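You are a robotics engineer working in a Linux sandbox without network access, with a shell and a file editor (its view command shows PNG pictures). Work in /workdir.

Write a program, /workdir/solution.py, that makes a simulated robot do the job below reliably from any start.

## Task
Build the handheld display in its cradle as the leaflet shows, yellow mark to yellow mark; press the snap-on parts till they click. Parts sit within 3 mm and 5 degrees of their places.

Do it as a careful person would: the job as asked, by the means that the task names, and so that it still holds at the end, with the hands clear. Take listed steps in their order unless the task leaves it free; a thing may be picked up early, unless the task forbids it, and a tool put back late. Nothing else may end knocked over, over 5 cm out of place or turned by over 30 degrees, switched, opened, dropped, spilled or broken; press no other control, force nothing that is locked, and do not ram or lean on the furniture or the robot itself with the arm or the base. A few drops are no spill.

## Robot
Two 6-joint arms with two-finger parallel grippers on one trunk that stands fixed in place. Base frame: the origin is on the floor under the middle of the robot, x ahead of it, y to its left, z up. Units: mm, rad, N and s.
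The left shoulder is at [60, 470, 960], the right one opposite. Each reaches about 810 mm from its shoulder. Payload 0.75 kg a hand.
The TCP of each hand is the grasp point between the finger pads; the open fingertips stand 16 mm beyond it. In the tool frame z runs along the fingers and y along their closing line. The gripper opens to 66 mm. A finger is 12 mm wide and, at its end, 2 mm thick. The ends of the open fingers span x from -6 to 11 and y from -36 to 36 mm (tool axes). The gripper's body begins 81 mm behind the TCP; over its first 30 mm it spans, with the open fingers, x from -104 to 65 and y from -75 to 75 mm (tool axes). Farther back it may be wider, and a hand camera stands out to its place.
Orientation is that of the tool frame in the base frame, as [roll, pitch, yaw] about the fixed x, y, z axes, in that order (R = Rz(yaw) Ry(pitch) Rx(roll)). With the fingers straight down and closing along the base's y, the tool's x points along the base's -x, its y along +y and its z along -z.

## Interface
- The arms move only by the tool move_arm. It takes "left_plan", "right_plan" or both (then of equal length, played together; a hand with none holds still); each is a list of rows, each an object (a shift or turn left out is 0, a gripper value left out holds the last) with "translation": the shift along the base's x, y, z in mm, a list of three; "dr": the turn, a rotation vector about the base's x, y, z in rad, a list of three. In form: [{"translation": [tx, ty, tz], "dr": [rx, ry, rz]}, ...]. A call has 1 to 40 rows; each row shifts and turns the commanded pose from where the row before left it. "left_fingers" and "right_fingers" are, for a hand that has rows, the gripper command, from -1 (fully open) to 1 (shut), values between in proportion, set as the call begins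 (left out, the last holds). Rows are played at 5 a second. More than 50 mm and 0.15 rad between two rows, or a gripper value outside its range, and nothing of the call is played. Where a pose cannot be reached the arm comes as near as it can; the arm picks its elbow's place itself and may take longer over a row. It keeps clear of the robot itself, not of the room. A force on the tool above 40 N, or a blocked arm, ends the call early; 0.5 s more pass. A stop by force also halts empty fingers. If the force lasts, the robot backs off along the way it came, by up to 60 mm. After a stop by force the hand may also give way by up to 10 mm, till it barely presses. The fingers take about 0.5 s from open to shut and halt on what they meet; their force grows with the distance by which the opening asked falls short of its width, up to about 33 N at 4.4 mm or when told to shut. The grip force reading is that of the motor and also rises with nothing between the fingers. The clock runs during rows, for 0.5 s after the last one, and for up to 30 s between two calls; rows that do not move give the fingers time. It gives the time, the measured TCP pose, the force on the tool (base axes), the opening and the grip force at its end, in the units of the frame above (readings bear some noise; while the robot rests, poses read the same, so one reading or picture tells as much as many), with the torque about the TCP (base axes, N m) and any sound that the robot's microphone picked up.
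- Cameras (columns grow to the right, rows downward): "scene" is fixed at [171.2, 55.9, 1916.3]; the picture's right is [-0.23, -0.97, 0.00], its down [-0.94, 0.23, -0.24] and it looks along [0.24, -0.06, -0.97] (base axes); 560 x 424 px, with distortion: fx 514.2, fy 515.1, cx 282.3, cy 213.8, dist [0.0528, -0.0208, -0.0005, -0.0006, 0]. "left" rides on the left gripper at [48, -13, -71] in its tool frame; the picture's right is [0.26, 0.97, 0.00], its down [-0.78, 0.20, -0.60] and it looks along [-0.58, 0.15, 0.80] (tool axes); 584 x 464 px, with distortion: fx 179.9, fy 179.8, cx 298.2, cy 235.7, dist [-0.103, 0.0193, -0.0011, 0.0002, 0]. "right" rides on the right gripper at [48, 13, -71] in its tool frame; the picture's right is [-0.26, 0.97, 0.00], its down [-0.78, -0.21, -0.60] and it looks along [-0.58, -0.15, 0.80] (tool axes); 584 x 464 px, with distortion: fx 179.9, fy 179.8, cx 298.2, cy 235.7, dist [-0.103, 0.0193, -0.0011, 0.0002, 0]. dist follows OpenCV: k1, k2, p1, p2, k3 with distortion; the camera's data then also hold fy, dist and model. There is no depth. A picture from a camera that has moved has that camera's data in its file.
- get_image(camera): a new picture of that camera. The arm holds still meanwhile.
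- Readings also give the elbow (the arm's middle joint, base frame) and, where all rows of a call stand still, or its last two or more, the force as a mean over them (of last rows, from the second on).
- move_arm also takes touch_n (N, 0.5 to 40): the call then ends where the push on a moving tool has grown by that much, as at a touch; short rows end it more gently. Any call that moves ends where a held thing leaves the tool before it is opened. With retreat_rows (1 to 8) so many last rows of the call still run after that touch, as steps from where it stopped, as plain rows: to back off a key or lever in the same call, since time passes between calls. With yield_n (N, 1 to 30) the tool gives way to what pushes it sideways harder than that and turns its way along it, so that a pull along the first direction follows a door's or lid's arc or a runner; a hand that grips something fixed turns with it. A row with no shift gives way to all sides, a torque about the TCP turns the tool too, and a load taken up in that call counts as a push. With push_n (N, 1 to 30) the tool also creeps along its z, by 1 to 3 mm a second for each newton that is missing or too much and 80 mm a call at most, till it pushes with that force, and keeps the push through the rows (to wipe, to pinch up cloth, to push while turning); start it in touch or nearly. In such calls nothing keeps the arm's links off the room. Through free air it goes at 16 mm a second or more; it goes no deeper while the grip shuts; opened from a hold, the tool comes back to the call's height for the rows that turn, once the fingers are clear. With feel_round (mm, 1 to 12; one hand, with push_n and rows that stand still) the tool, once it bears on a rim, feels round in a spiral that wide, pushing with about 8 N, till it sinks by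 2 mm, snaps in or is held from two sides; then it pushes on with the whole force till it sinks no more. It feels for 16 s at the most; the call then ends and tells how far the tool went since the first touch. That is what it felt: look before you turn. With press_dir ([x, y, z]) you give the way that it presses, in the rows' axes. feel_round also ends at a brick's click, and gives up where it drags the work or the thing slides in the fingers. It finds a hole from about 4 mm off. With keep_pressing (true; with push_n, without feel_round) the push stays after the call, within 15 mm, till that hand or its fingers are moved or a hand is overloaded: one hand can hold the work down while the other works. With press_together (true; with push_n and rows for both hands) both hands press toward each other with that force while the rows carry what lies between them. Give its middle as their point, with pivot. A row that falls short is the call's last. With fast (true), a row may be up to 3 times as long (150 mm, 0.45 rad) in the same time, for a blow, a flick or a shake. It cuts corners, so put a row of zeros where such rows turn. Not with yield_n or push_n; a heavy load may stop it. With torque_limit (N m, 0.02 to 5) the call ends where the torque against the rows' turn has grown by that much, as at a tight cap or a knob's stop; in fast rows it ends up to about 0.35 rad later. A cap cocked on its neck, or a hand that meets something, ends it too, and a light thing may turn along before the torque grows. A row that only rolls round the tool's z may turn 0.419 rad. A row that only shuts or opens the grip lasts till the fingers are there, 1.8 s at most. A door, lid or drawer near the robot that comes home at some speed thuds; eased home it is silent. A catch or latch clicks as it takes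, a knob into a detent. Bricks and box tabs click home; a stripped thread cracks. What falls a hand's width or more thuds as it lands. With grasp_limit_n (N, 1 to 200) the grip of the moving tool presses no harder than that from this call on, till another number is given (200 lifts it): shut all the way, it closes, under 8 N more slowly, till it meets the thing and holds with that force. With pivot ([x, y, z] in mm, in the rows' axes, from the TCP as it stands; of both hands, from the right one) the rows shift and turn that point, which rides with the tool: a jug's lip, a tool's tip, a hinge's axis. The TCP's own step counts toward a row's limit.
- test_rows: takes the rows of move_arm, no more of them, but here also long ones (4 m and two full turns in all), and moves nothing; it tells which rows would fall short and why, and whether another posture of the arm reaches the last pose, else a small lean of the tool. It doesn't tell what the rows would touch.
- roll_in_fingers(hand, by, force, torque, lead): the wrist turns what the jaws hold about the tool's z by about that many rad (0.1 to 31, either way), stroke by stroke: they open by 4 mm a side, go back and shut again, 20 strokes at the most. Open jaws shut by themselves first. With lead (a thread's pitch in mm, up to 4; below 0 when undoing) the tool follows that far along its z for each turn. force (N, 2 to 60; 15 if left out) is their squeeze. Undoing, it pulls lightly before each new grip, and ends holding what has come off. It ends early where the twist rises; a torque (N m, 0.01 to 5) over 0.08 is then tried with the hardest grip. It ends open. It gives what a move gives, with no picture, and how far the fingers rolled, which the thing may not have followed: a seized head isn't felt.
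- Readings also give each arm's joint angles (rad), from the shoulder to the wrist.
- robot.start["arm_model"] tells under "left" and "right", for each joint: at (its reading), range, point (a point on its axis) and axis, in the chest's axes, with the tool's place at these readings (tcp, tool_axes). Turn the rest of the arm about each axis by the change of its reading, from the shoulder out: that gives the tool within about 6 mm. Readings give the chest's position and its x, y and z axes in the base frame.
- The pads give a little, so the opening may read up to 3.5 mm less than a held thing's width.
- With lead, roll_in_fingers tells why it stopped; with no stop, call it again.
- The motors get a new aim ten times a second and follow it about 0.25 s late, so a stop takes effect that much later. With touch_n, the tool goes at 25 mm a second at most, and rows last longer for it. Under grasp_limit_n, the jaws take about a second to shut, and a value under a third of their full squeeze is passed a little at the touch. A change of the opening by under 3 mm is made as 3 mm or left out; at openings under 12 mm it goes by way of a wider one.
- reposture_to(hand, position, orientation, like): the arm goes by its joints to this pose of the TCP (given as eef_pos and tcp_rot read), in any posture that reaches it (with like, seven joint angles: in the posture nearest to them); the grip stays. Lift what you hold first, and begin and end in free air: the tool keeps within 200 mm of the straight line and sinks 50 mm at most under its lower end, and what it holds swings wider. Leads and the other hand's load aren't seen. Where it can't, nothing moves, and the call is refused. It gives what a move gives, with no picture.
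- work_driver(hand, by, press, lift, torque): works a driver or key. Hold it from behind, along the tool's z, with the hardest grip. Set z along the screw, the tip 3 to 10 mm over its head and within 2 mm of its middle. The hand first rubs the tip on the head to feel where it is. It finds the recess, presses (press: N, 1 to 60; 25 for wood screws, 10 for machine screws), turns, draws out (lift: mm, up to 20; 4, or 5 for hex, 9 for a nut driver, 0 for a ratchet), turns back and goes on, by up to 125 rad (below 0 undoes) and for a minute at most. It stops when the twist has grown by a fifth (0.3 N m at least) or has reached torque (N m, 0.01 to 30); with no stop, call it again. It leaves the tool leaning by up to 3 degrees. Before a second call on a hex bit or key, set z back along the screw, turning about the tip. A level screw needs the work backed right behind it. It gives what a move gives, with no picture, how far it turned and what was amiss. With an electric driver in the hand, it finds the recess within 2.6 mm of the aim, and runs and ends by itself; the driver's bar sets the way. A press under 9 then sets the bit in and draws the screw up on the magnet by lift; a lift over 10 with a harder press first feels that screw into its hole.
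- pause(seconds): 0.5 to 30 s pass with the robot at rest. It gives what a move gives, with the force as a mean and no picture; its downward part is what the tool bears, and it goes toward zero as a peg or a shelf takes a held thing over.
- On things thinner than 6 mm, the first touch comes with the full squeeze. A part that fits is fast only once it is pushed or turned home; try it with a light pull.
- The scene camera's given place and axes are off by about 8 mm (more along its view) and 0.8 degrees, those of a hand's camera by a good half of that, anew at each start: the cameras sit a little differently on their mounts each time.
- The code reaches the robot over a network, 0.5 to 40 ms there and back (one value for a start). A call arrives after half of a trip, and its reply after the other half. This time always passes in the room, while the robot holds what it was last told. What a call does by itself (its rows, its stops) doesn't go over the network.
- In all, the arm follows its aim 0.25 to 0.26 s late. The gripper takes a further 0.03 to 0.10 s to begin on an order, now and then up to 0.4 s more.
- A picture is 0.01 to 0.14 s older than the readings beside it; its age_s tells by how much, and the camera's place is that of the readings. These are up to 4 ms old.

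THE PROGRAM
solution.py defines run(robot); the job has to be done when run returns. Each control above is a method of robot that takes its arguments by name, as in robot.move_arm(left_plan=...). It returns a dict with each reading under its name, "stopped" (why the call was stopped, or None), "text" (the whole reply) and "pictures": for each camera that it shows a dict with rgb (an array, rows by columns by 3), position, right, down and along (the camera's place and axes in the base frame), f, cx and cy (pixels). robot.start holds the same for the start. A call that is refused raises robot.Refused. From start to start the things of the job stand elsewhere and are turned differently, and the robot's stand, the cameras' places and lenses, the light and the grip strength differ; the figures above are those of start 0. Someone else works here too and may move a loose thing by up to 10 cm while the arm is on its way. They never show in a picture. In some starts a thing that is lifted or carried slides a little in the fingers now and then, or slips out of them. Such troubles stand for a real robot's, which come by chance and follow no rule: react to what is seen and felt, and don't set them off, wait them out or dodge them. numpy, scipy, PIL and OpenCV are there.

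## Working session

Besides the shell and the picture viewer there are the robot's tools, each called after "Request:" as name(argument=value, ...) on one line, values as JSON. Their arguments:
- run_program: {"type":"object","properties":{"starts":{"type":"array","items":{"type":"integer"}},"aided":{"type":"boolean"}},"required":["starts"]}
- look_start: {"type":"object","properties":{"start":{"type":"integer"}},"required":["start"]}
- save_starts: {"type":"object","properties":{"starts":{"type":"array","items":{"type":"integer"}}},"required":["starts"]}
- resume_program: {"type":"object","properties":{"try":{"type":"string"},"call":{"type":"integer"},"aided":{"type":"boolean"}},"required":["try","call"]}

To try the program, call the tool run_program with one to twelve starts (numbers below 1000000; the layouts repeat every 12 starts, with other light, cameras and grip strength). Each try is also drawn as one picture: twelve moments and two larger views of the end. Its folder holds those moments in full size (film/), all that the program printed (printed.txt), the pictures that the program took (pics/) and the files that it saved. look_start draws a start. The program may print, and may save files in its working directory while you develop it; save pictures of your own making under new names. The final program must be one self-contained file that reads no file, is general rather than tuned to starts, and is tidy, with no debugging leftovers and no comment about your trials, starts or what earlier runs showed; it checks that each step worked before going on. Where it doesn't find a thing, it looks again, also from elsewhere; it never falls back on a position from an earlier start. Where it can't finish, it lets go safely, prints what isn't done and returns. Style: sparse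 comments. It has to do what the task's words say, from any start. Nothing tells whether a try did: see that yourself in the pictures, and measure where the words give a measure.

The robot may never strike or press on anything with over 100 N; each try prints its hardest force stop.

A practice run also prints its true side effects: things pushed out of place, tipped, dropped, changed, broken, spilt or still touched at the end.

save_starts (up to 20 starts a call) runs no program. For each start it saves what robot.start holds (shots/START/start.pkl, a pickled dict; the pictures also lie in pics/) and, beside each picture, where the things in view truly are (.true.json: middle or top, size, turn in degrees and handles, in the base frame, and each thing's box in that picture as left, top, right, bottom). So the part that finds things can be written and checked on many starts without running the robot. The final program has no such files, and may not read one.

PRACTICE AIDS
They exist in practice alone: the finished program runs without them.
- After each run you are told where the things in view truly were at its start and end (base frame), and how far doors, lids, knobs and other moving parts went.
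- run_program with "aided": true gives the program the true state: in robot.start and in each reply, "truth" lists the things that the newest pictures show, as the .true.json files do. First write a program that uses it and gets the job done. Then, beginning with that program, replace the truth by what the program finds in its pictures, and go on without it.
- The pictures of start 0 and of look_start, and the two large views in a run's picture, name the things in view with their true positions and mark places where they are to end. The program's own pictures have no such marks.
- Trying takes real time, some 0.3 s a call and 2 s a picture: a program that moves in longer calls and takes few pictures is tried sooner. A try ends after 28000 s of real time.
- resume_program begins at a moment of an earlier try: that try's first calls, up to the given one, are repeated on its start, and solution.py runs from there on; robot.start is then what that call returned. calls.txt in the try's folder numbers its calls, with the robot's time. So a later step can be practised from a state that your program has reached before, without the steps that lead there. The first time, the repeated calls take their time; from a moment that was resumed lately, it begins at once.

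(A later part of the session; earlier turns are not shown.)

```bash
cd /workdir && cat src/h_job.py | head -420
```

```text
# ---------------------------------------------------------------- the job

# base, seat: the part it is put on, and where.  grip: how far behind the part's middle and how high the fingers end.
# mouth, leave, short: heights over the seat where it may first touch, where it is let go, and what it may lack of that.
# spread: the opening on letting go.  tilt: how much lower one end and one side go in.
# press: for a snap-on part, the opening of the fingers that press it and the height of the face they press on.
Step = namedtuple("Step", "kind base seat width grip squeeze mouth leave short spread tilt press", defaults=(None, None))
STEPS = [
    Step("shell", "cradle", (0, 0, 10), 57.7, (0, 5), 25, 10.5, 0, 2.5, 66),
    Step("speaker", "shell", (30.2, 0, 3.9), 27.7, (1, 5), 20, 3, 0, 1.8, 35, (3.5, 3.5)),
    Step("battery", "shell", (-20, 0, 3.7), 33.5, (2, 3), 20, 3, 1, 1.3, 39, press=(0, 9.8)),
    *(Step("spacer", "shell", (*post, 3.8), 12, (1, 7.5), 20, 20.2, 7, 8, 20) for post in POSTS),
    Step("board", "shell", (0, 0, 16.8), 46, (0, -4), 20, 7.2, 1, 2.5, 56),
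    Step("frame", "board", (-20, 0, 1.6), 46, (22, 4.5), 16, 4.8, 1.4, 2, 58, press=(0, 5.8)),
    Step("light guide", "frame", (0, 0, 5.8), 40, (1, -3), 7, 6.2, 0, 3, 58, (3.5, 3.5)),
    Step("diffuser", "frame", (0, 0, 8.8), 40, (5, -4.8), 5, 3.2, 0, 2, 58, (9.5, 3.2)),
    Step("screen", "frame", (0, 0, 9.8), 40, (5, -4), 6, 2.2, 0, 1.5, 58, (8.5, 3)),
    Step("bezel", "frame", (0, 0, 8), 50.4, (1, -1.5), 12, 4, 1, 2, 60, press=(41, 5)),
    Step("cover", "shell", (0, 0, 13.5), 58, (0, 8), 25, 12, 0.5, 3, 66, press=(44, 22)),
    *(Step(kind, "board", (27, y, 20), 12.8, (1, 5), 20, 4.6, 0.7, 2, 19, press=(0, 12))
      for kind, y in (("red cap", 16), ("yellow cap", 0), ("green cap", -16))),
    Step("knob", "board", (54, 0, 20), 21.5, (1, 7), 20, 8.8, 0.7, 4, 28, press=(0, 16))]

TIP = np.array([-2.3, 0, 16.5])
BODY = [(x, y, z) for y in range(-75, 76, 15) for x, z in ((-106, -79), (-106, -111), (69, -79), (69, -54))]
CARRY = 836
MARKS = ("cradle", "shell", "board", "frame", "cover")
SWEEP = 99
# In its pocket a pale sheet shows no edges; it is there if it leaves less than this share of the colours unexplained.
FAINT = {"light guide": 1.12, "diffuser": 0.88}
# places of a hand: x, y on its own side, z, heading inwards and lean in degrees
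PARK = (380, 520, 930, 90, 0)
SURVEY = [(480, 110, 885, 90, 8), (480, 240, 885, 90, 0), (480, 360, 885, 90, 0), (480, 480, 885, 90, 0)]
FARTHER = [(600, 420, 900, 30, 20), (580, 220, 900, 30, 25), (330, 60, 900, 90, 0), (300, 330, 900, 90, 0)]
ROUND_CRADLE = [(490, 40, 850, 90, 20), (470, 60, 840, 135, 20), (450, 30, 840, 60, 30), (430, 40, 850, 20, 25),
                (500, 0, 835, 90, 28)]


def station(arm, place):
    x, y, z, heading, lean = place
    return pose((x, arm.sign * y, z), leaning(-arm.sign * heading * DEG, lean * DEG))


def raised(T, height):
    return shifted(T, (0, 0, height))


def bearing(arm, point):
    return np.arctan2(*(point[:2] - arm.points[1, :2])[::-1])


def grip_pose(step, heading, lean, skew=0):
    """The hand's pose in the frame of the part that it grips."""
    back, height = step.grip
    over = flat(0, 0, height - abs(skew) * step.width / 2, heading)
    return over @ pose((-back, 0, 0), rotation((skew, 0, 0)) @ leaning(0, lean)) @ pose(-TIP)


def wide(step):
    return min(step.width + 14, 66)


def spread(thing, sideways, upward, tilt, turn):
    return np.array([sideways, sideways, upward, tilt, tilt, turn if thing.period else 1e-4])


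class Job(Scene):
    def __init__(self, robot):
        super().__init__(robot)
        self.built, self.chance = {}, np.random.default_rng(0)

    # ---- finding things

    def calibrate(self, arm):
        """Learns the arm's errors from the cradle as seen from several sides."""
        seen = 0
        for place in ROUND_CRADLE * 2:
            arm.move(station(arm, place))
            view = arm.look()
            if not seen:
                self.fit_fingers(arm, view)
                view.T = arm.camera()
                mark, T, _ = max(self.candidates(arm, view, "cradle"), key=lambda one: one[0], default=(0, 0, 0))
                say("cradle mark", mark)
                if mark < 0.08:
                    continue
                if "cradle" not in self.built:
                    self.built["cradle"] = self.add("cradle", T)
                    self.loosen(self.built["cradle"], np.array([30, 30, 0, 0, 0, 0.1]))
                cradle, level = self.built["cradle"], [0, 1, 5]
                H = self.belief.rows((cradle.slot, np.eye(6)), (arm.slot, arm.sensitivity(cradle.T, False)))
                self.belief.update(H[level], untwist(inv(cradle.T) @ T)[level], np.diag([5, 5, 0.05]) ** 2)
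            seen += self.measure(arm, view, cradle)
            if seen < 3:
                self.belief.loosen(arm.slot, np.r_[0.15 * arm.DOUBT[:20], np.zeros(12)])
            if seen == len(ROUND_CRADLE):
                break
        if seen < 3:
            raise Trouble("the cradle is not to be seen")

    def survey(self, arm):
        found = []
        for place in SURVEY:
            arm.move(station(arm, place))
            view = arm.look()
            self.fit_fingers(arm, view)
            self.measure(arm, view, self.built["cradle"])
            view.T = arm.camera()
            for kind in sorted({step.kind for step in STEPS}):
                found += [(*one, kind) for one in self.candidates(arm, view, kind)]
        return found

    @staticmethod
    def clearance(point, things):
        return min((norm(np.maximum(np.abs(apply(inv(t.T), point)[:2]) - t.shape.high[:2], 0)) for t in things),
                   default=np.inf)

    def vacant(self, kind, T, things):
        """Whether a part of this kind could lie at `T` without sharing its place with one of `things`."""
        return abs(T[1, 3]) < 620 and self.clearance(T[:3, 3], things) > 0.7 * min(SHAPES[kind].high[:2])

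    def assign(self, found):
        """Takes the surest sightings first; no two things share a place."""
        wanted, blueness = [step.kind for step in STEPS], {}
        for mark, T, view, kind in sorted(found, key=lambda one: -one[0]):
            if mark > 0.15 and kind in wanted and self.vacant(kind, T, self.things):
                wanted.remove(kind)
                thing = self.add(kind, T)
                self.loosen(thing, spread(thing, 3, 0, 0, 0.02))
                self.pedestals += [(shape, T) for shape, _ in thing.ground[1:]]
                say(kind, T[:3, 3], round(yaw_of(T) / DEG), round(mark, 2))
                if kind in ("diffuser", "light guide"):
                    seen, _, on, _ = colours(view, thing.shape, T, view.fingers)
                    blueness[thing] = np.median(tint(seen[on]) @ (-1, 0, 1))
        if len(blueness) == 2:
            for thing, kind in zip(sorted(blueness, key=blueness.get), ("diffuser", "light guide")):
                thing.become(kind)

    def surface(self, points, without=None):
        """The height of whatever is known to lie under each point."""
        eye = np.r_[np.mean(points, 0)[:2], 20000]
        rays = (points - eye) / norm(points - eye)[:, None]
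        return eye[2] + cast(self.bodies(without), eye, rays)[0] * rays[:, 2]

    def lookout(self, point, back, heights=(105,)):
        """An arm and a pose from which its camera sees `point` from above, or from `back` mm behind."""
        for height, arm, lean in product(heights, sorted(self.arms, key=lambda arm: -arm.sign * point[1]), (30, 15, 0)):
            heading = bearing(arm, point) - arm.sign * 25 * DEG
            T = flat(*point[:2], point[2] + height, heading) @ pose((-back, 0, 0), leaning(0, lean * DEG))
            if arm.solve(T) is not None and arm.solve(raised(T, 40)) is not None and self.headroom(T, 66, None) > 12:
                return [(arm, T)]
        return []

    def strays(self, arm, view, step, thing, kind):
        """Sightings of a thing that may lie on anything: marks, poses, and what else is under it."""
        shape, eye, scenery, tried = SHAPES[kind], view.T[:3, 3], self.bodies(thing), []
        large, rim = shape.high[0] > 20, [(*point, 0) for point in rect(*1.2 * shape.high[:2])]
        work = self.built[[name for name in MARKS if name in self.built][-1]].shape.solids[0]
        for foot, colour in ((BENCH_Z, BENCH), (BENCH_Z + 5.5, FOAM), (BENCH_Z + 8.5, WHITE), (self.seat(step)[2, 3], work.colour)):
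            for T in sightings(view, shape, foot, floor(colour), WAITING[kind][2], 3 if large else 5):
                sight = apply(T, (0, 0, shape.face)) - eye
                for _ in range(2):
                    under = self.surface(apply(T, rim), thing)
                    ground = floor(FOAM) if colour is FOAM and under.max() < foot else []
                    rest = foot if ground else under.mean() if large else np.sort(under)[1]
                    T = shifted(T, sight * (rest - T[2, 3]) / sight[2])
                if all(norm(gap(T, U) * LEVER ** 0.5) > 2 for U in tried):
                    tried.append(T)
                    askew = 0.12 if large else 0.03
                    for mark, U in self.assess(arm, view, kind, T, (3, askew, askew), ground, scenery):
                        yield mark, U if large else flat(*U[:2, 3], T[2, 3], yaw_of(U)), ground

    def explains(self, view, thing, kind, T, ground):
        """How much of the picture's mismatch is left if the thing is taken to lie at `T`."""
        others = [*self.bodies(thing), *view.fingers, *((s, T @ U) for s, U in ground)]
        there, gone = mismatch(view, apply(T, SHAPES[kind].corners), [[(SHAPES[kind], T), *others], others])
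        return there / gone

    def sight(self, arm, goal, step, thing):
        """The surest sighting of the thing from `goal`, on whatever and whichever way up it lies."""
        self.make_way(arm)
        self.rise(arm)
        arm.set_opening(66)
        self.travel(arm, goal)
        return self.recognise(arm, arm.look(), step, thing)

    def recognise(self, arm, view, step, thing):
        twins = [t for t in self.things if t is not thing and t.kind == step.kind]
        ground = WAITING[step.kind][1]
        found = [(mark, T, step.kind, ground) for mark, T, _ in self.candidates(arm, view, step.kind)]
        for kind in sorted({step.kind, "tipped " + step.kind, "flipped " + step.kind} & SHAPES.keys()):
            found += [(mark, T, kind, ground) for mark, T, ground in self.strays(arm, view, step, thing, kind)]
        found = [(mark, T, kind, ground, view) for mark, T, kind, ground in found
                 if mark > 0.15 and self.vacant(kind, T, twins) and self.surface(T[None, :3, 3], thing)[0] < T[2, 3] + 6
                 and self.explains(view, thing, kind, T, ground) < 1.08]
        seat = self.seat(step)
        if view.shows(view.project(seat[:3, 3]), 120) and self.explains(view, thing, step.kind, seat, []) < FAINT.get(step.kind, 1.1):
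            fits = self.assess(arm, view, step.kind, raised(seat, step.leave), (3, 0.02, 0.02), [], self.bodies(thing))
            found += [(mark, T, step.kind, [], view) for mark, T in (*fits, (0.28 * (step.kind in FAINT), seat))]
        say("  sight", [(round(float(m), 2), T[:3, 3].round().tolist(), k) for m, T, k, *_ in sorted(found, key=lambda f: -f[0])[:3]])
        return max(found, key=lambda one: one[0], default=(0, None, None, None, None))

    def tell_apart(self, view, thing, kinds):
        """Settles which of `kinds` the thing is, and which way round, by its colours."""
        ways = list(product(kinds, [thing.T, thing.T @ flat(0, 0, 0, np.pi)][:1 + bool(thing.period)]))
        misses = mismatch(view, apply(thing.T, thing.shape.corners),
                          [[(SHAPES[kind], T), *self.bodies(thing), *view.fingers] for kind, T in ways], inside=True)
        say("  tell apart", [(k, round(yaw_of(T) / DEG)) for k, T in ways], misses)
        kind, thing.T = ways[(misses * [1.03 if kind in FLIPPED else 1 for kind, _ in ways]).argmin()]
        thing.become(kind)

    def find(self, step, thing):
        """Looks for a thing that is not where it was: first near by, then all over the bench."""
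        last = np.r_[thing.pose()[:2, 3], BENCH_Z]
        self.reset(thing, flat(*last[:2], 0), np.zeros(6))
        arms = sorted(self.arms, key=lambda arm: -arm.sign * last[1])
        spots = [*self.lookout(last, 45), *self.lookout(last, -45),
                 *((arm, station(arm, place)) for arm in arms for place in SURVEY + FARTHER)]
        for arm, goal in [spot for spot in spots if spot[0].solve(spot[1]) is not None][:SWEEP]:
            mark, T, *_ = self.sight(arm, goal, step, thing)
            for arm, goal in self.lookout(T[:3, 3], 20, (50, 70, 105)) if mark > 0.18 else ():
                mark, T, kind, ground, view = self.sight(arm, goal, step, thing)
                if mark > 0.27:
                    thing.become(kind)
                    self.reset(thing, T, spread(thing, 2, 0.4, 0.003, 1 / thing.shape.high[0]))
                    if "flipped " + step.kind in FLIPPED and kind not in TIPPED:
                        self.tell_apart(view, thing, (step.kind, "flipped " + step.kind))
                    thing.ground = ground
                    if len(ground) < 2:
                        self.loosen(thing, spread(thing, 1, 3, 0.08 * (thing.shape.high[0] > 20), 0))
                    self.inspect(arm, thing)
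                    return
        thing.tries += 2
        raise Lost("the %s is nowhere to be seen" % step.kind)

    # ---- planning

    def headroom(self, hand, opening, without):
        """The least height of the fingers and the gripper's body over what lies under or close beside them."""
        pts = np.vstack([BODY, *(f.pts[f.pts[:, 2] > -25] + (0, side * opening / 2, 0) for side, f in zip(SIDES, FINGERS))])
        pts = (apply(hand, pts)[:, None] + np.array([(*p, 0) for p in rect(3, 3)])).reshape(-1, 3)
        return (pts[:, 2] - self.surface(pts, without)).min()

    def cramp(self, hand, opening, thing):
        """A cost for the hand's nearness to other things; fingertips may brush the bench."""
        hand = raised(hand, max(0, BENCH_Z + 3 - apply(hand, TIP)[2]))
        return 2 * np.clip(3 - self.headroom(hand, opening, thing), 0, 6)

    def ease(self, arm, hand, opening, thing):
        """What it costs to work with the hand at this pose, and the roll of the wrist; None if it is out of reach."""
        inwards = -arm.sign * wrap(np.arctan2(hand[0, 1], -hand[1, 1]) - bearing(arm, hand[:3, 3])) / DEG
        q = arm.solve(hand, 5) if -100 < inwards < 120 else None
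        if q is not None and arm.solve(raised(hand, 60), 5) is not None:
            return abs(inwards - 30) / 40 + 0.7 * (inwards < 8) + self.cramp(hand, opening, thing), q[5]

    def plan(self, step, thing):
        """The arm, the lean, the skew, and the headings in the part's frame for taking it and for setting it down."""
        def ways(T, opening):
            tried = {heading: self.ease(arm, T @ grip_pose(step, heading, lean, skew), opening, thing)
                     for heading in np.arange(0, 360, 180 if thing.period else 15) * DEG}
            return {heading: way for heading, way in tried.items() if way}

        options = []
        # At a lean of 30 degrees the camera looks straight down on the fingertips. A skew reaches a little farther.
        slants = [(abs(lean - 31) / 4 + abs(skew), lean * DEG, skew * DEG)
                  for lean in range(9, 43, 3) for skew in (0, -3, 3, -6, 6, -9, 9)[:7 if thing.period else 1]]
        for (cost, lean, skew), arm in product(sorted(slants), self.arms):
            if any(option[0] < cost + 1 for option in options) or arm.sign * thing.T[1, 3] < -150:
                continue
            takes = ways(thing.T, wide(step))
            puts = ways(self.entry(arm, step)[0], step.spread) if takes else {}
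            options += [(takes[a][0] + puts[b][0] + cost + 0.3 * abs(takes[a][1] - puts[b][1]), arm, lean, skew, a, b)
                        for a, b in product(takes, puts) if a == b or thing.period <= np.pi]
        return min(options, key=lambda option: option[0])[1:] if options else None

    def seat(self, step):
        return self.built[step.base].T @ pose(step.seat)

    def entry(self, arm, step):
        """The pose in which the part is set down, its lowest point, and the way in which it then slides.

        Some parts have too little room to go in flat. They go in with the far corner low and slide away from the
        shoulder, as the arm does anyhow when it bears down, till that corner meets the pocket's.
        """
        seat, size = raised(self.seat(step), step.leave), SHAPES[step.kind].high
        way = np.array([np.cos(bearing(arm, seat[:3, 3])), np.sin(bearing(arm, seat[:3, 3])), 0])
        if not step.tilt:
            return seat, np.zeros(3), way
        x, y = np.sign(way @ seat[:3, :2]) if WAITING[step.kind][2] else way @ seat[:3, :2]
        turn = rotation(np.array([-y * step.tilt[1] / size[1], x * step.tilt[0] / size[0], 0]) / 2)
        corner = size * (x, y, 0)
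        return seat @ pose(corner - (1.8 * x, 1.8 * y, 0), turn) @ pose(-corner), corner, way

    def free_spot(self, thing):
        """A place on the bench before the cradle, as far as may be from other things."""
        spots = [apply(self.built["cradle"].T, (x, -120, 0)) for x in (0, -30, 30)]
        others = [t for t in self.things if t is not thing]
        return max(spots, key=lambda spot: min(self.clearance(spot, others), 40))

    # ---- moving and looking

    def travel(self, arm, goal):
        """Up, across, and down on to `goal`."""
        start = arm.hand()
        far = norm(gap(start, goal)[:2]) > 25
        level = max(CARRY if far else 0, goal[2, 3] + 10)
        if start[2, 3] < level - 4:
            self.rise(arm, level)
        if far:
            over = raised(goal, level - goal[2, 3])
            arm.move(over if arm.solve(over) is not None else goal)
        arm.move(goal, pace=8)

    @staticmethod
    def rise(arm, level=CARRY):
        lack = level - arm.hand()[2, 3]
        goals = (raised(arm.hand(), lack) @ twist(np.r_[0, 0, 0, 0, turn * DEG, 0]) for turn in (0, 8, -8, 20, -20, 40, -40))
        if lack > 4:
            arm.move(next((goal for goal in goals if arm.solve(goal) is not None), arm.hand()), pace=10)

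    def make_way(self, arm):
        for other in self.arms:
            if other is not arm and abs(other.hand()[1, 3]) < 500:
                self.park(other)

    def park(self, arm):
        self.rise(arm)
        arm.move(station(arm, PARK))

    def inspect(self, arm, thing=None, least=0.4, loose=True):
        """Takes a picture, and measures in it the work in the cradle and the thing. Returns whether that was seen."""
        view = arm.look()
        marks = [self.built[kind] for kind in MARKS if kind in self.built]
        near = norm(gap(arm.hand(), marks[0].T)[:2]) < 150
        for mark in marks if near else ():
            if mark is not thing:
                self.measure(arm, view, mark, self.slack(mark), 0.35)
        return thing is not None and self.measure(arm, view, thing, loose * self.slack(thing), least)

    @staticmethod
    def slack(thing):
        if thing.holder:
            return np.array([2.5, 0.1, 2.5, 0.02, 0.08, 0.02 * bool(thing.period)])
        return spread(thing, 1, 0.1, 0, 0.02) * (0 if thing.kind == "cradle" else 0.5 if thing.parent else 4)

    def jostle(self):
        """Whatever lies loose in the cradle may have slid within its guides."""
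        for kind, play in (("shell", 0.4), ("board", 0.25), ("frame", 0.05)):
            if kind in self.built:
                self.loosen(self.built[kind], play * np.array([1, 0.8, 0, 0, 0, 0.5 / self.built[kind].shape.high[0]]))

    @staticmethod
    def lower(arm, point, target, mouth=0, leeway=1.0):
        """Comes down in short steps till `point` of the hand is at `target`; lines up before it passes `mouth`.

        Returns the height that is left if something is in the way, and infinity if it could not line up.
        """
        free, waits, owed, wanted = [arm.force[2]], 0, 0, np.inf
        for _ in range(40):
            miss = apply(arm.hand(), point) - target
            height, pressing = miss[2], arm.force[2] - np.clip(np.median(free), 2, 5)
            owed = 0.8 * owed + max(height - wanted, -owed)
            say("   nudge", miss, "F", arm.force)
            if height < 0.4 or pressing > 3.5 or owed > 6.5 and pressing > 1:
                break
            drop, over = min(height, 2.8), height - mouth
            if over > 0.3:
                free.append(arm.force[2])
                drop = min(drop, max(0.45 * over, 1.3))
            if 0.3 < over < 2.5 and norm(miss[:2]) > leeway:
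                waits += 1
                if waits <= 3:
                    drop = max(0.3, over / 3)
                elif norm(miss[:2]) > 2 * leeway and mouth:
                    return np.inf
            wanted = height - drop
            arm.nudge(point, target + (0, 0, wanted))
        return height

    # ---- handling

    @staticmethod
    def holds(arm, step):
        return -4 < arm.opening - step.width < 2.5

    def check_hold(self, arm, step):
        if not self.holds(arm, step):
            raise Lost("the %s is not in the fingers" % step.kind)

    def take(self, arm, step, thing, heading, lean, skew=0):
        grip = grip_pose(step, heading, lean, skew)
        clear = max(thing.shape.face - step.grip[1], 0) + abs(skew) * step.width
        self.make_way(arm)
        above = raised(thing.T @ grip, clear + 35)
        behind = shifted(above, -40 * np.r_[above[:2, 0] / norm(above[:2, 0]), 0])
        self.travel(arm, behind if not thing.parent and arm.solve(behind) is not None else above)
        arm.set_opening(wide(step))
        if not (self.inspect(arm, thing) or thing.parent):
            raise Lost("the %s is not where it was" % step.kind)
        if not thing.parent:
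            arm.move(raised(thing.T @ grip, clear + 25), pace=12)
        arm.move(raised(thing.T @ grip, clear + 10), pace=8)
        # From straight above, the knob is hardly darker than its holder.
        if not (self.inspect(arm, thing) or thing.parent or step.kind == "knob"):
            raise Lost("the %s is not where it was" % step.kind)
        for _ in range(3):
            left = self.lower(arm, TIP, apply(thing.T @ grip, TIP))
            if left > (-1.2 if step.tilt else -2.5):
                break
            arm.move(raised(thing.T @ grip, clear + 20), pace=8)
            arm.move(raised(thing.T @ grip, clear + 8), pace=8)
        if left > max(clear - 1.2, 4):
            raise Lost("the fingers do not get down beside the %s" % step.kind)
        arm.set_opening(0, rows=10, grasp_limit_n=step.squeeze)
        say("  gripped", arm.opening, arm.reply[arm.side + "_grip_force"], arm.force)
        self.check_hold(arm, step)
        T = inv(arm.hand()) @ thing.T @ flat(0, 0, 0, gap(thing.T @ grip, arm.hand())[5])
        T[1, 3] = 0
        doubt = spread(thing, 0.7, 0.5, 0.015, 0.015) * [1, 0.2, 1, 1, 1, 1] * (3 if thing.parent else 1)
        doubt[3] += abs(skew) / 2
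```

```bash
cd /workdir && sed -n 420,760p src/h_job.py
```

```text
        doubt[3] += abs(skew) / 2
        if thing.ground and thing.home is None and not thing.tries:
            thing.home = (thing.T, thing.ground)
        thing.ground, thing.held_as = [], step
        self.reset(thing, T, doubt, holder=arm)
        self.rise(arm)
        self.check_hold(arm, step)

    def resting_places(self, arm, step, thing, rolls):
        """Batches of ways to lay the held thing down, the most wanted first: its holder, then the bare bench.

        Each way is a cost, the hand's pose and what lies under the thing.
        """
        level, upright = thing.T[:3, :3].T, thing.kind == step.kind
        if upright and thing.home:
            turns = np.arange(0, 360, 180 if thing.period == np.pi else 360 if thing.period else 15) * DEG
            yield [(0, thing.home[0] @ flat(0, 0, 0, turn) @ inv(thing.T), thing.home[1]) for turn in turns]
        for roll in rolls:
            ways = []
            for turn in np.arange(24) * 15 * DEG:
                T = pose((0, 0, 0), rotation((0, 0, yaw_of(self.seat(step)) + turn)) @ rotation(-roll * level[:, 1]) @ level)
                lowest = np.vstack([apply(T @ thing.T, thing.shape.corners), apply(T, FINGERS[0].pts)])[:, 2].min()
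                askew = abs(wrap(turn, thing.period if upright else np.pi)) if thing.period or roll else 0
                ways.append((3 * askew, shifted(T, self.free_spot(thing) - (*(T @ thing.T)[:2, 3], lowest)), []))
            yield ways

    def put_down(self, arm, step, thing, rolls=(0,)):
        """Lays the held thing down where it is easy to take again, rolled by the first of `rolls` that can be done."""
        for ways in self.resting_places(arm, step, thing, rolls):
            ways = [(cost + norm(gap(hand, arm.hand())[3:]), hand, ground) for cost, hand, ground in ways
                    if arm.solve(hand) is not None and arm.solve(raised(hand, 90)) is not None
                    and self.headroom(raised(hand, 2), wide(step), thing) > 0]
            if ways:
                break
        else:
            raise Trouble("there is no place to put the %s" % step.kind)
        _, hand, ground = min(ways, key=lambda way: way[0])
        say("  put down", hand[:3, 3], hand[:3, 2])
        if len(rolls) > 1:
            self.rise(arm, CARRY + 40)
            arm.move(raised(hand, 90))
        self.travel(arm, raised(hand, 16))
        if self.lower(arm, TIP, apply(hand, TIP) + (0, 0, 0.7)) > 0.4:
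            arm.shift((0, 0, 3))
        arm.set_opening(wide(step), rows=5)
        self.reset(thing, thing.pose(), spread(thing, 2, 1, 0.02, 0.03))
        thing.ground = ground
        self.rise(arm)

    def slide(self, arm, step, held):
        """Pushes the low corner of a part, `held` in the hand, into the pocket's. Returns its height if it got there."""
        seat, (_, corner, way) = self.seat(step), self.entry(arm, step)
        for _ in range(6):
            T = inv(seat) @ arm.hand() @ held
            lack = ((corner - apply(T, corner)) * np.sign(corner))[:2].max() + 0.5
            say("   slide", apply(T, corner) - corner, "F", arm.force)
            if lack < 0.3 or arm.force[2] > 9:
                break
            arm.shift(way * min(lack + 0.5, 2))
        T = inv(seat) @ arm.hand() @ held
        return apply(T, corner)[2] if norm(T[:2, 3]) < 3.5 else np.inf

    def put(self, arm, step, thing, turn):
        """Brings the held part down on to its seat and lets go; where it meets an edge, it goes up and tries again."""
        def goal(height):
            return raised(self.entry(arm, step)[0] @ flat(0, 0, 0, turn) @ inv(thing.T), height)

        def report(word):
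            say("  " + word, untwist(inv(self.seat(step) @ flat(0, 0, 0, turn)) @ thing.pose()) * [1, 1, 1, 1e3, 1e3, 1e3])

        for attempt in range(7):
            self.belief.loosen(thing.slot, 0.3 * self.slack(thing) * (attempt > 0))
            # Only against the bare bench does a slide in the fingers show for sure.
            self.travel(arm, pose((*self.free_spot(thing)[:2], max(CARRY, goal(25)[2, 3])), goal(0)[:3, :3]))
            self.check_hold(arm, step)
            self.inspect(arm, thing)
            for height in (30, 11):
                self.travel(arm, goal(step.mouth + height))
                self.check_hold(arm, step)
                self.inspect(arm, thing, 0.6, loose=False)
            report("hover")
            T, corner, _ = self.entry(arm, step)
            beyond = 1.5 if step.tilt else 0
            aside = 0.7 * np.array([np.cos(2.4 * attempt), np.sin(2.4 * attempt), 0]) * (attempt > 1)
            point = apply(thing.T @ flat(0, 0, 0, -turn), corner)
            left = self.lower(arm, point, apply(T, corner) + aside - (0, 0, beyond), step.mouth - step.leave + beyond,
                              0.9 if step.tilt else 0.6)
            if step.tilt and left - beyond < step.short + 1:
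                left = self.slide(arm, step, thing.T @ flat(0, 0, 0, -turn))
            self.jostle()
            report("down")
            if left < step.short or arm.clicked:
                break
            self.rise(arm, arm.hand()[2, 3] + 30)
        else:
            raise Trouble("the %s does not go in" % step.kind)
        self.check_hold(arm, step)
        arm.set_opening(step.spread, rows=5)

    def settle(self, step, thing, loose):
        """From now on the thing is taken to lie in its seat."""
        self.jostle()
        self.reset(thing, self.seat(step), spread(thing, 0.8, 1.2, 0.004, 0.02) * (1 if loose else 0.4), self.built[step.base])

    def overlook(self, arm, step, thing):
        """Looks straight down on a part in its seat, with the fingers out of the way. Returns how far off it lies."""
        self.rise(arm)
        arm.set_opening(66)
        over = shifted(arm.hand(), (thing.T[:3, 3] - arm.camera()[:3, 3]) * [1, 1, 0])
        if arm.solve(over) is not None:
            arm.move(over)
        seen = self.inspect(arm, thing, 0.33)
        off = untwist(inv(self.seat(step)) @ thing.T)
        say("  left", seen, off * [1, 1, 1, 1e3, 1e3, 1e3])
        return np.abs(off[:2]).max() + abs(off[5]) * thing.shape.high[0] * bool(thing.period) if seen else np.inf

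    def touch(self, arm, spot, opening, heading, lean):
        """Rests the fingertips on the origin of the frame `spot`."""
        hand = spot @ flat(0, 0, 0, heading) @ pose((0, 0, 0), leaning(0, lean)) @ pose(-TIP)
        for _ in range(3):
            self.rise(arm, hand[2, 3] + 28)
            if abs(arm.opening - opening) > 3:
                arm.set_opening(opening, rows=6, grasp_limit_n=20)
            self.travel(arm, raised(hand, 16))
            if self.lower(arm, TIP, apply(hand, TIP) - (0, 0, 6), 7, 0.9) < np.inf:
                say("  touch", apply(inv(spot) @ arm.hand(), TIP))
                return
        raise Trouble("the fingers cannot be lined up")

    def lies_flat(self, arm, step, thing, heading, lean):
        """Feels the part's height at two opposite corners, and wipes one that is left on the rim into the pocket."""
        _, corner, way = self.entry(arm, step)
        for side in SIDES:
            spot = self.seat(step) @ pose(0.55 * side * corner + (0, 0, thing.shape.face))
            for _ in range(3):
                self.touch(arm, spot, 0, heading, lean)
                arm.bear(3)
                height = apply(inv(spot) @ arm.hand(), TIP)[2]
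                say("  height", side, height, arm.force)
                if height < 1.1:
                    break
                arm.bear(3, np.tile(-side * 1.5 * way, (8, 1)))
                say("  rubbed", apply(inv(spot) @ arm.hand(), TIP), arm.force)
            else:
                return False
        return True

    def bring(self, step, thing, plan):
        arm, lean, skew, taking, putting = plan
        say(step.kind, arm.side, np.array([lean, skew, taking, putting]) / DEG)
        if thing.period <= np.pi:
            turn = taking - putting * bool(thing.period)
            thing.T, taking = thing.T @ flat(0, 0, 0, turn), taking - turn
        self.take(arm, step, thing, taking, lean, skew)
        arm.clicked = False
        self.put(arm, step, thing, putting - taking)

    def finish(self, step, thing, plan):
        """Sees to it that a part which lies in its seat is home, and checks that."""
        arm, lean, _, _, heading = plan
        self.settle(step, thing, not arm.clicked)
        if step.tilt:
            sits = self.lies_flat(arm, step, thing, heading, lean)
            self.settle(step, thing, not sits)
            self.overlook(arm, step, thing)
        elif step.press:
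            for _ in range(2):
                if not arm.clicked:
                    self.overlook(arm, step, thing)
                    self.touch(arm, thing.T @ pose((0, 0, step.press[1])), step.press[0], heading, lean)
                    arm.press(TIP)
                    self.settle(step, thing, not arm.clicked)
            sits = arm.clicked
            if self.overlook(arm, step, thing) == np.inf and not sits:
                raise Lost("the %s is not in its place" % step.kind)
        else:
            off = self.overlook(arm, step, thing)
            if off == np.inf:
                raise Lost("the %s is not in its place" % step.kind)
            sits = off < 2.2
        if not sits:
            raise Trouble("the %s does not sit right" % step.kind)
        self.built[step.kind] = thing

    # ---- parts that have strayed

    def look_at_ends(self, thing):
        """Tells the foot of a tipped part from its top. Returns whether a camera could get a view of either."""
        for side, arm, lean in product(SIDES, self.arms, (10, 25)):
            heading = yaw_of(thing.T) + np.pi * (side > 0)
            goal = flat(*thing.T[:2, 3], thing.T[2, 3] + 70, heading) @ pose((-140, 0, 0), leaning(0, lean * DEG))
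            if arm.solve(raised(goal, 40)) is not None and arm.solve(goal) is not None and self.headroom(goal, 66, thing) > 12:
                self.make_way(arm)
                self.travel(arm, goal)
                arm.set_opening(66)
                view = arm.look()
                if self.measure(arm, view, thing, self.slack(thing)):
                    view.T = arm.camera()
                    self.tell_apart(view, thing, [thing.kind])
                    return True
        return False

    def retrieve(self, step, thing):
        """Takes a part by any grip and lays it down in the open, rolled towards upright if the grip allows."""
        if thing.kind in FLIPPED or thing.kind == "tipped spacer":
            rolling = (0, 180) if thing.period else range(0, 360, 15)
        else:
            rolling = (180,) if thing.kind in TIPPED and self.look_at_ends(thing) else ()
        size, ways = thing.shape.high, []
        height = step.grip[1] if thing.kind == step.kind else max(thing.shape.face / 2 - 3.5, 0.5)
        for heading in range(0, 360, 90 if thing.period else 15):
            length, width = size[:2] if heading % 180 == 0 or not thing.period else size[1::-1]
            for back in (3, 0.45 * length, -0.45 * length)[:3 if length > 20 else 1] if width < 30 else ():
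                held = step._replace(width=2 * width, grip=(back, height))
                for arm, lean in product(self.arms, (12, 24, 32, 38)):
                    way = self.ease(arm, thing.T @ grip_pose(held, heading * DEG, lean * DEG), wide(held), thing)
                    if way:
                        useful = heading in rolling and lean > 20
                        cost = way[0] + abs(lean - (38 if useful else 31)) / 6 + abs(back) / 20 + 4 * (not useful)
                        ways.append((cost + self.chance.uniform(0, thing.tries), arm, held, heading * DEG, lean * DEG, useful))
        if not ways:
            raise Trouble("no grip on the %s is within reach" % thing.kind)
        cost, arm, held, heading, lean, useful = min(ways, key=lambda way: way[0])
        say("retrieve", thing.kind, arm.side, round(cost, 1), held.grip, heading / DEG, lean / DEG, useful)
        if not thing.period:
            thing.T, heading = thing.T @ flat(0, 0, 0, heading), 0
        self.take(arm, held, thing, heading, lean)
        most = 124 if thing.kind in FLIPPED else 88
        self.put_down(arm, held, thing, np.r_[most:55:-4, 0] * DEG if useful else (0,))

    def recover(self, thing):
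        """Lays down what is still held and draws the hands back."""
        arm = thing.holder
        if arm and self.holds(arm, thing.held_as):
            self.put_down(arm, thing.held_as, thing)
        for arm in self.arms:
            if arm.opening > 2 and arm.reply[arm.side + "_grip_force"] > 2:
                arm.set_opening(arm.opening + 10, rows=5)
            self.rise(arm)

    def attempt(self, step, thing, lost):
        """One go at fitting a part. Returns False if the part could only be laid ready."""
        if lost:
            self.find(step, thing)
        plan = self.plan(step, thing) if thing.kind == step.kind else None
        if plan:
            arm, lean, skew, heading, _ = plan
            off = untwist(inv(self.seat(step)) @ thing.T)
            askew = abs(wrap(off[5], thing.period)) * thing.shape.high[0] if thing.period else 0
            if lost and norm(off[:2]) + askew < 2 and abs(off[2]) < 4:
                self.make_way(arm)
                self.travel(arm, raised(self.seat(step) @ grip_pose(step, plan[4], lean), 60))
                arm.clicked = False
            elif not lost or self.cramp(thing.T @ grip_pose(step, heading, lean, skew), wide(step), thing) < 7:
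                self.bring(step, thing, plan)
            else:
                plan = None
        self.finish(step, thing, plan) if plan else self.retrieve(step, thing)
        return bool(plan)

    def install(self, step):
        thing = next((t for t in self.things if t.kind == step.kind and not t.parent), None)
        lost = thing is None
        thing = thing or self.add(step.kind, flat(*self.seat(step)[:2, 3], 0))
        for _ in range(12):
            try:
                if self.attempt(step, thing, lost):
                    return
                lost = True
            except Trouble as trouble:
                print(trouble)
                say("TROUBLE", trouble)
                lost, thing.tries = isinstance(trouble, Lost) or thing.T[2, 3] == 0, thing.tries + 1
                if thing.tries > 7:
                    break
                try:
                    self.recover(thing)
                except Trouble:
                    lost = True
        raise Trouble("the %s could not be fitted" % step.kind)

    def prepare(self):
        found = []
        for arm in self.arms:
            arm.take_control(arm.solve(station(arm, PARK)))
        for arm in self.arms:
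            self.fit_fingers(arm, arm.look())
            self.calibrate(arm)
            found += self.survey(arm)
            arm.move(station(arm, PARK))
        self.assign(found)

    def withdraw(self):
        """Lays down what is still held and takes both hands clear of the work."""
        for arm in self.arms:
            if arm.command is not None:
                with suppress(Trouble, arm.robot.Refused):
                    for thing in self.things:
                        if thing.holder is arm:
                            self.recover(thing)
                with suppress(Trouble, arm.robot.Refused):
                    self.park(arm)


def run(robot):
    job, remaining = Job(robot), list(STEPS)
    try:
        job.prepare()
        while remaining:
            job.install(remaining[0])
            remaining.pop(0)
    except (Trouble, robot.Refused) as trouble:
        print("Stopped: %s. Not fitted: %s." % (trouble, ", ".join(step.kind for step in remaining)))
    job.withdraw()
```

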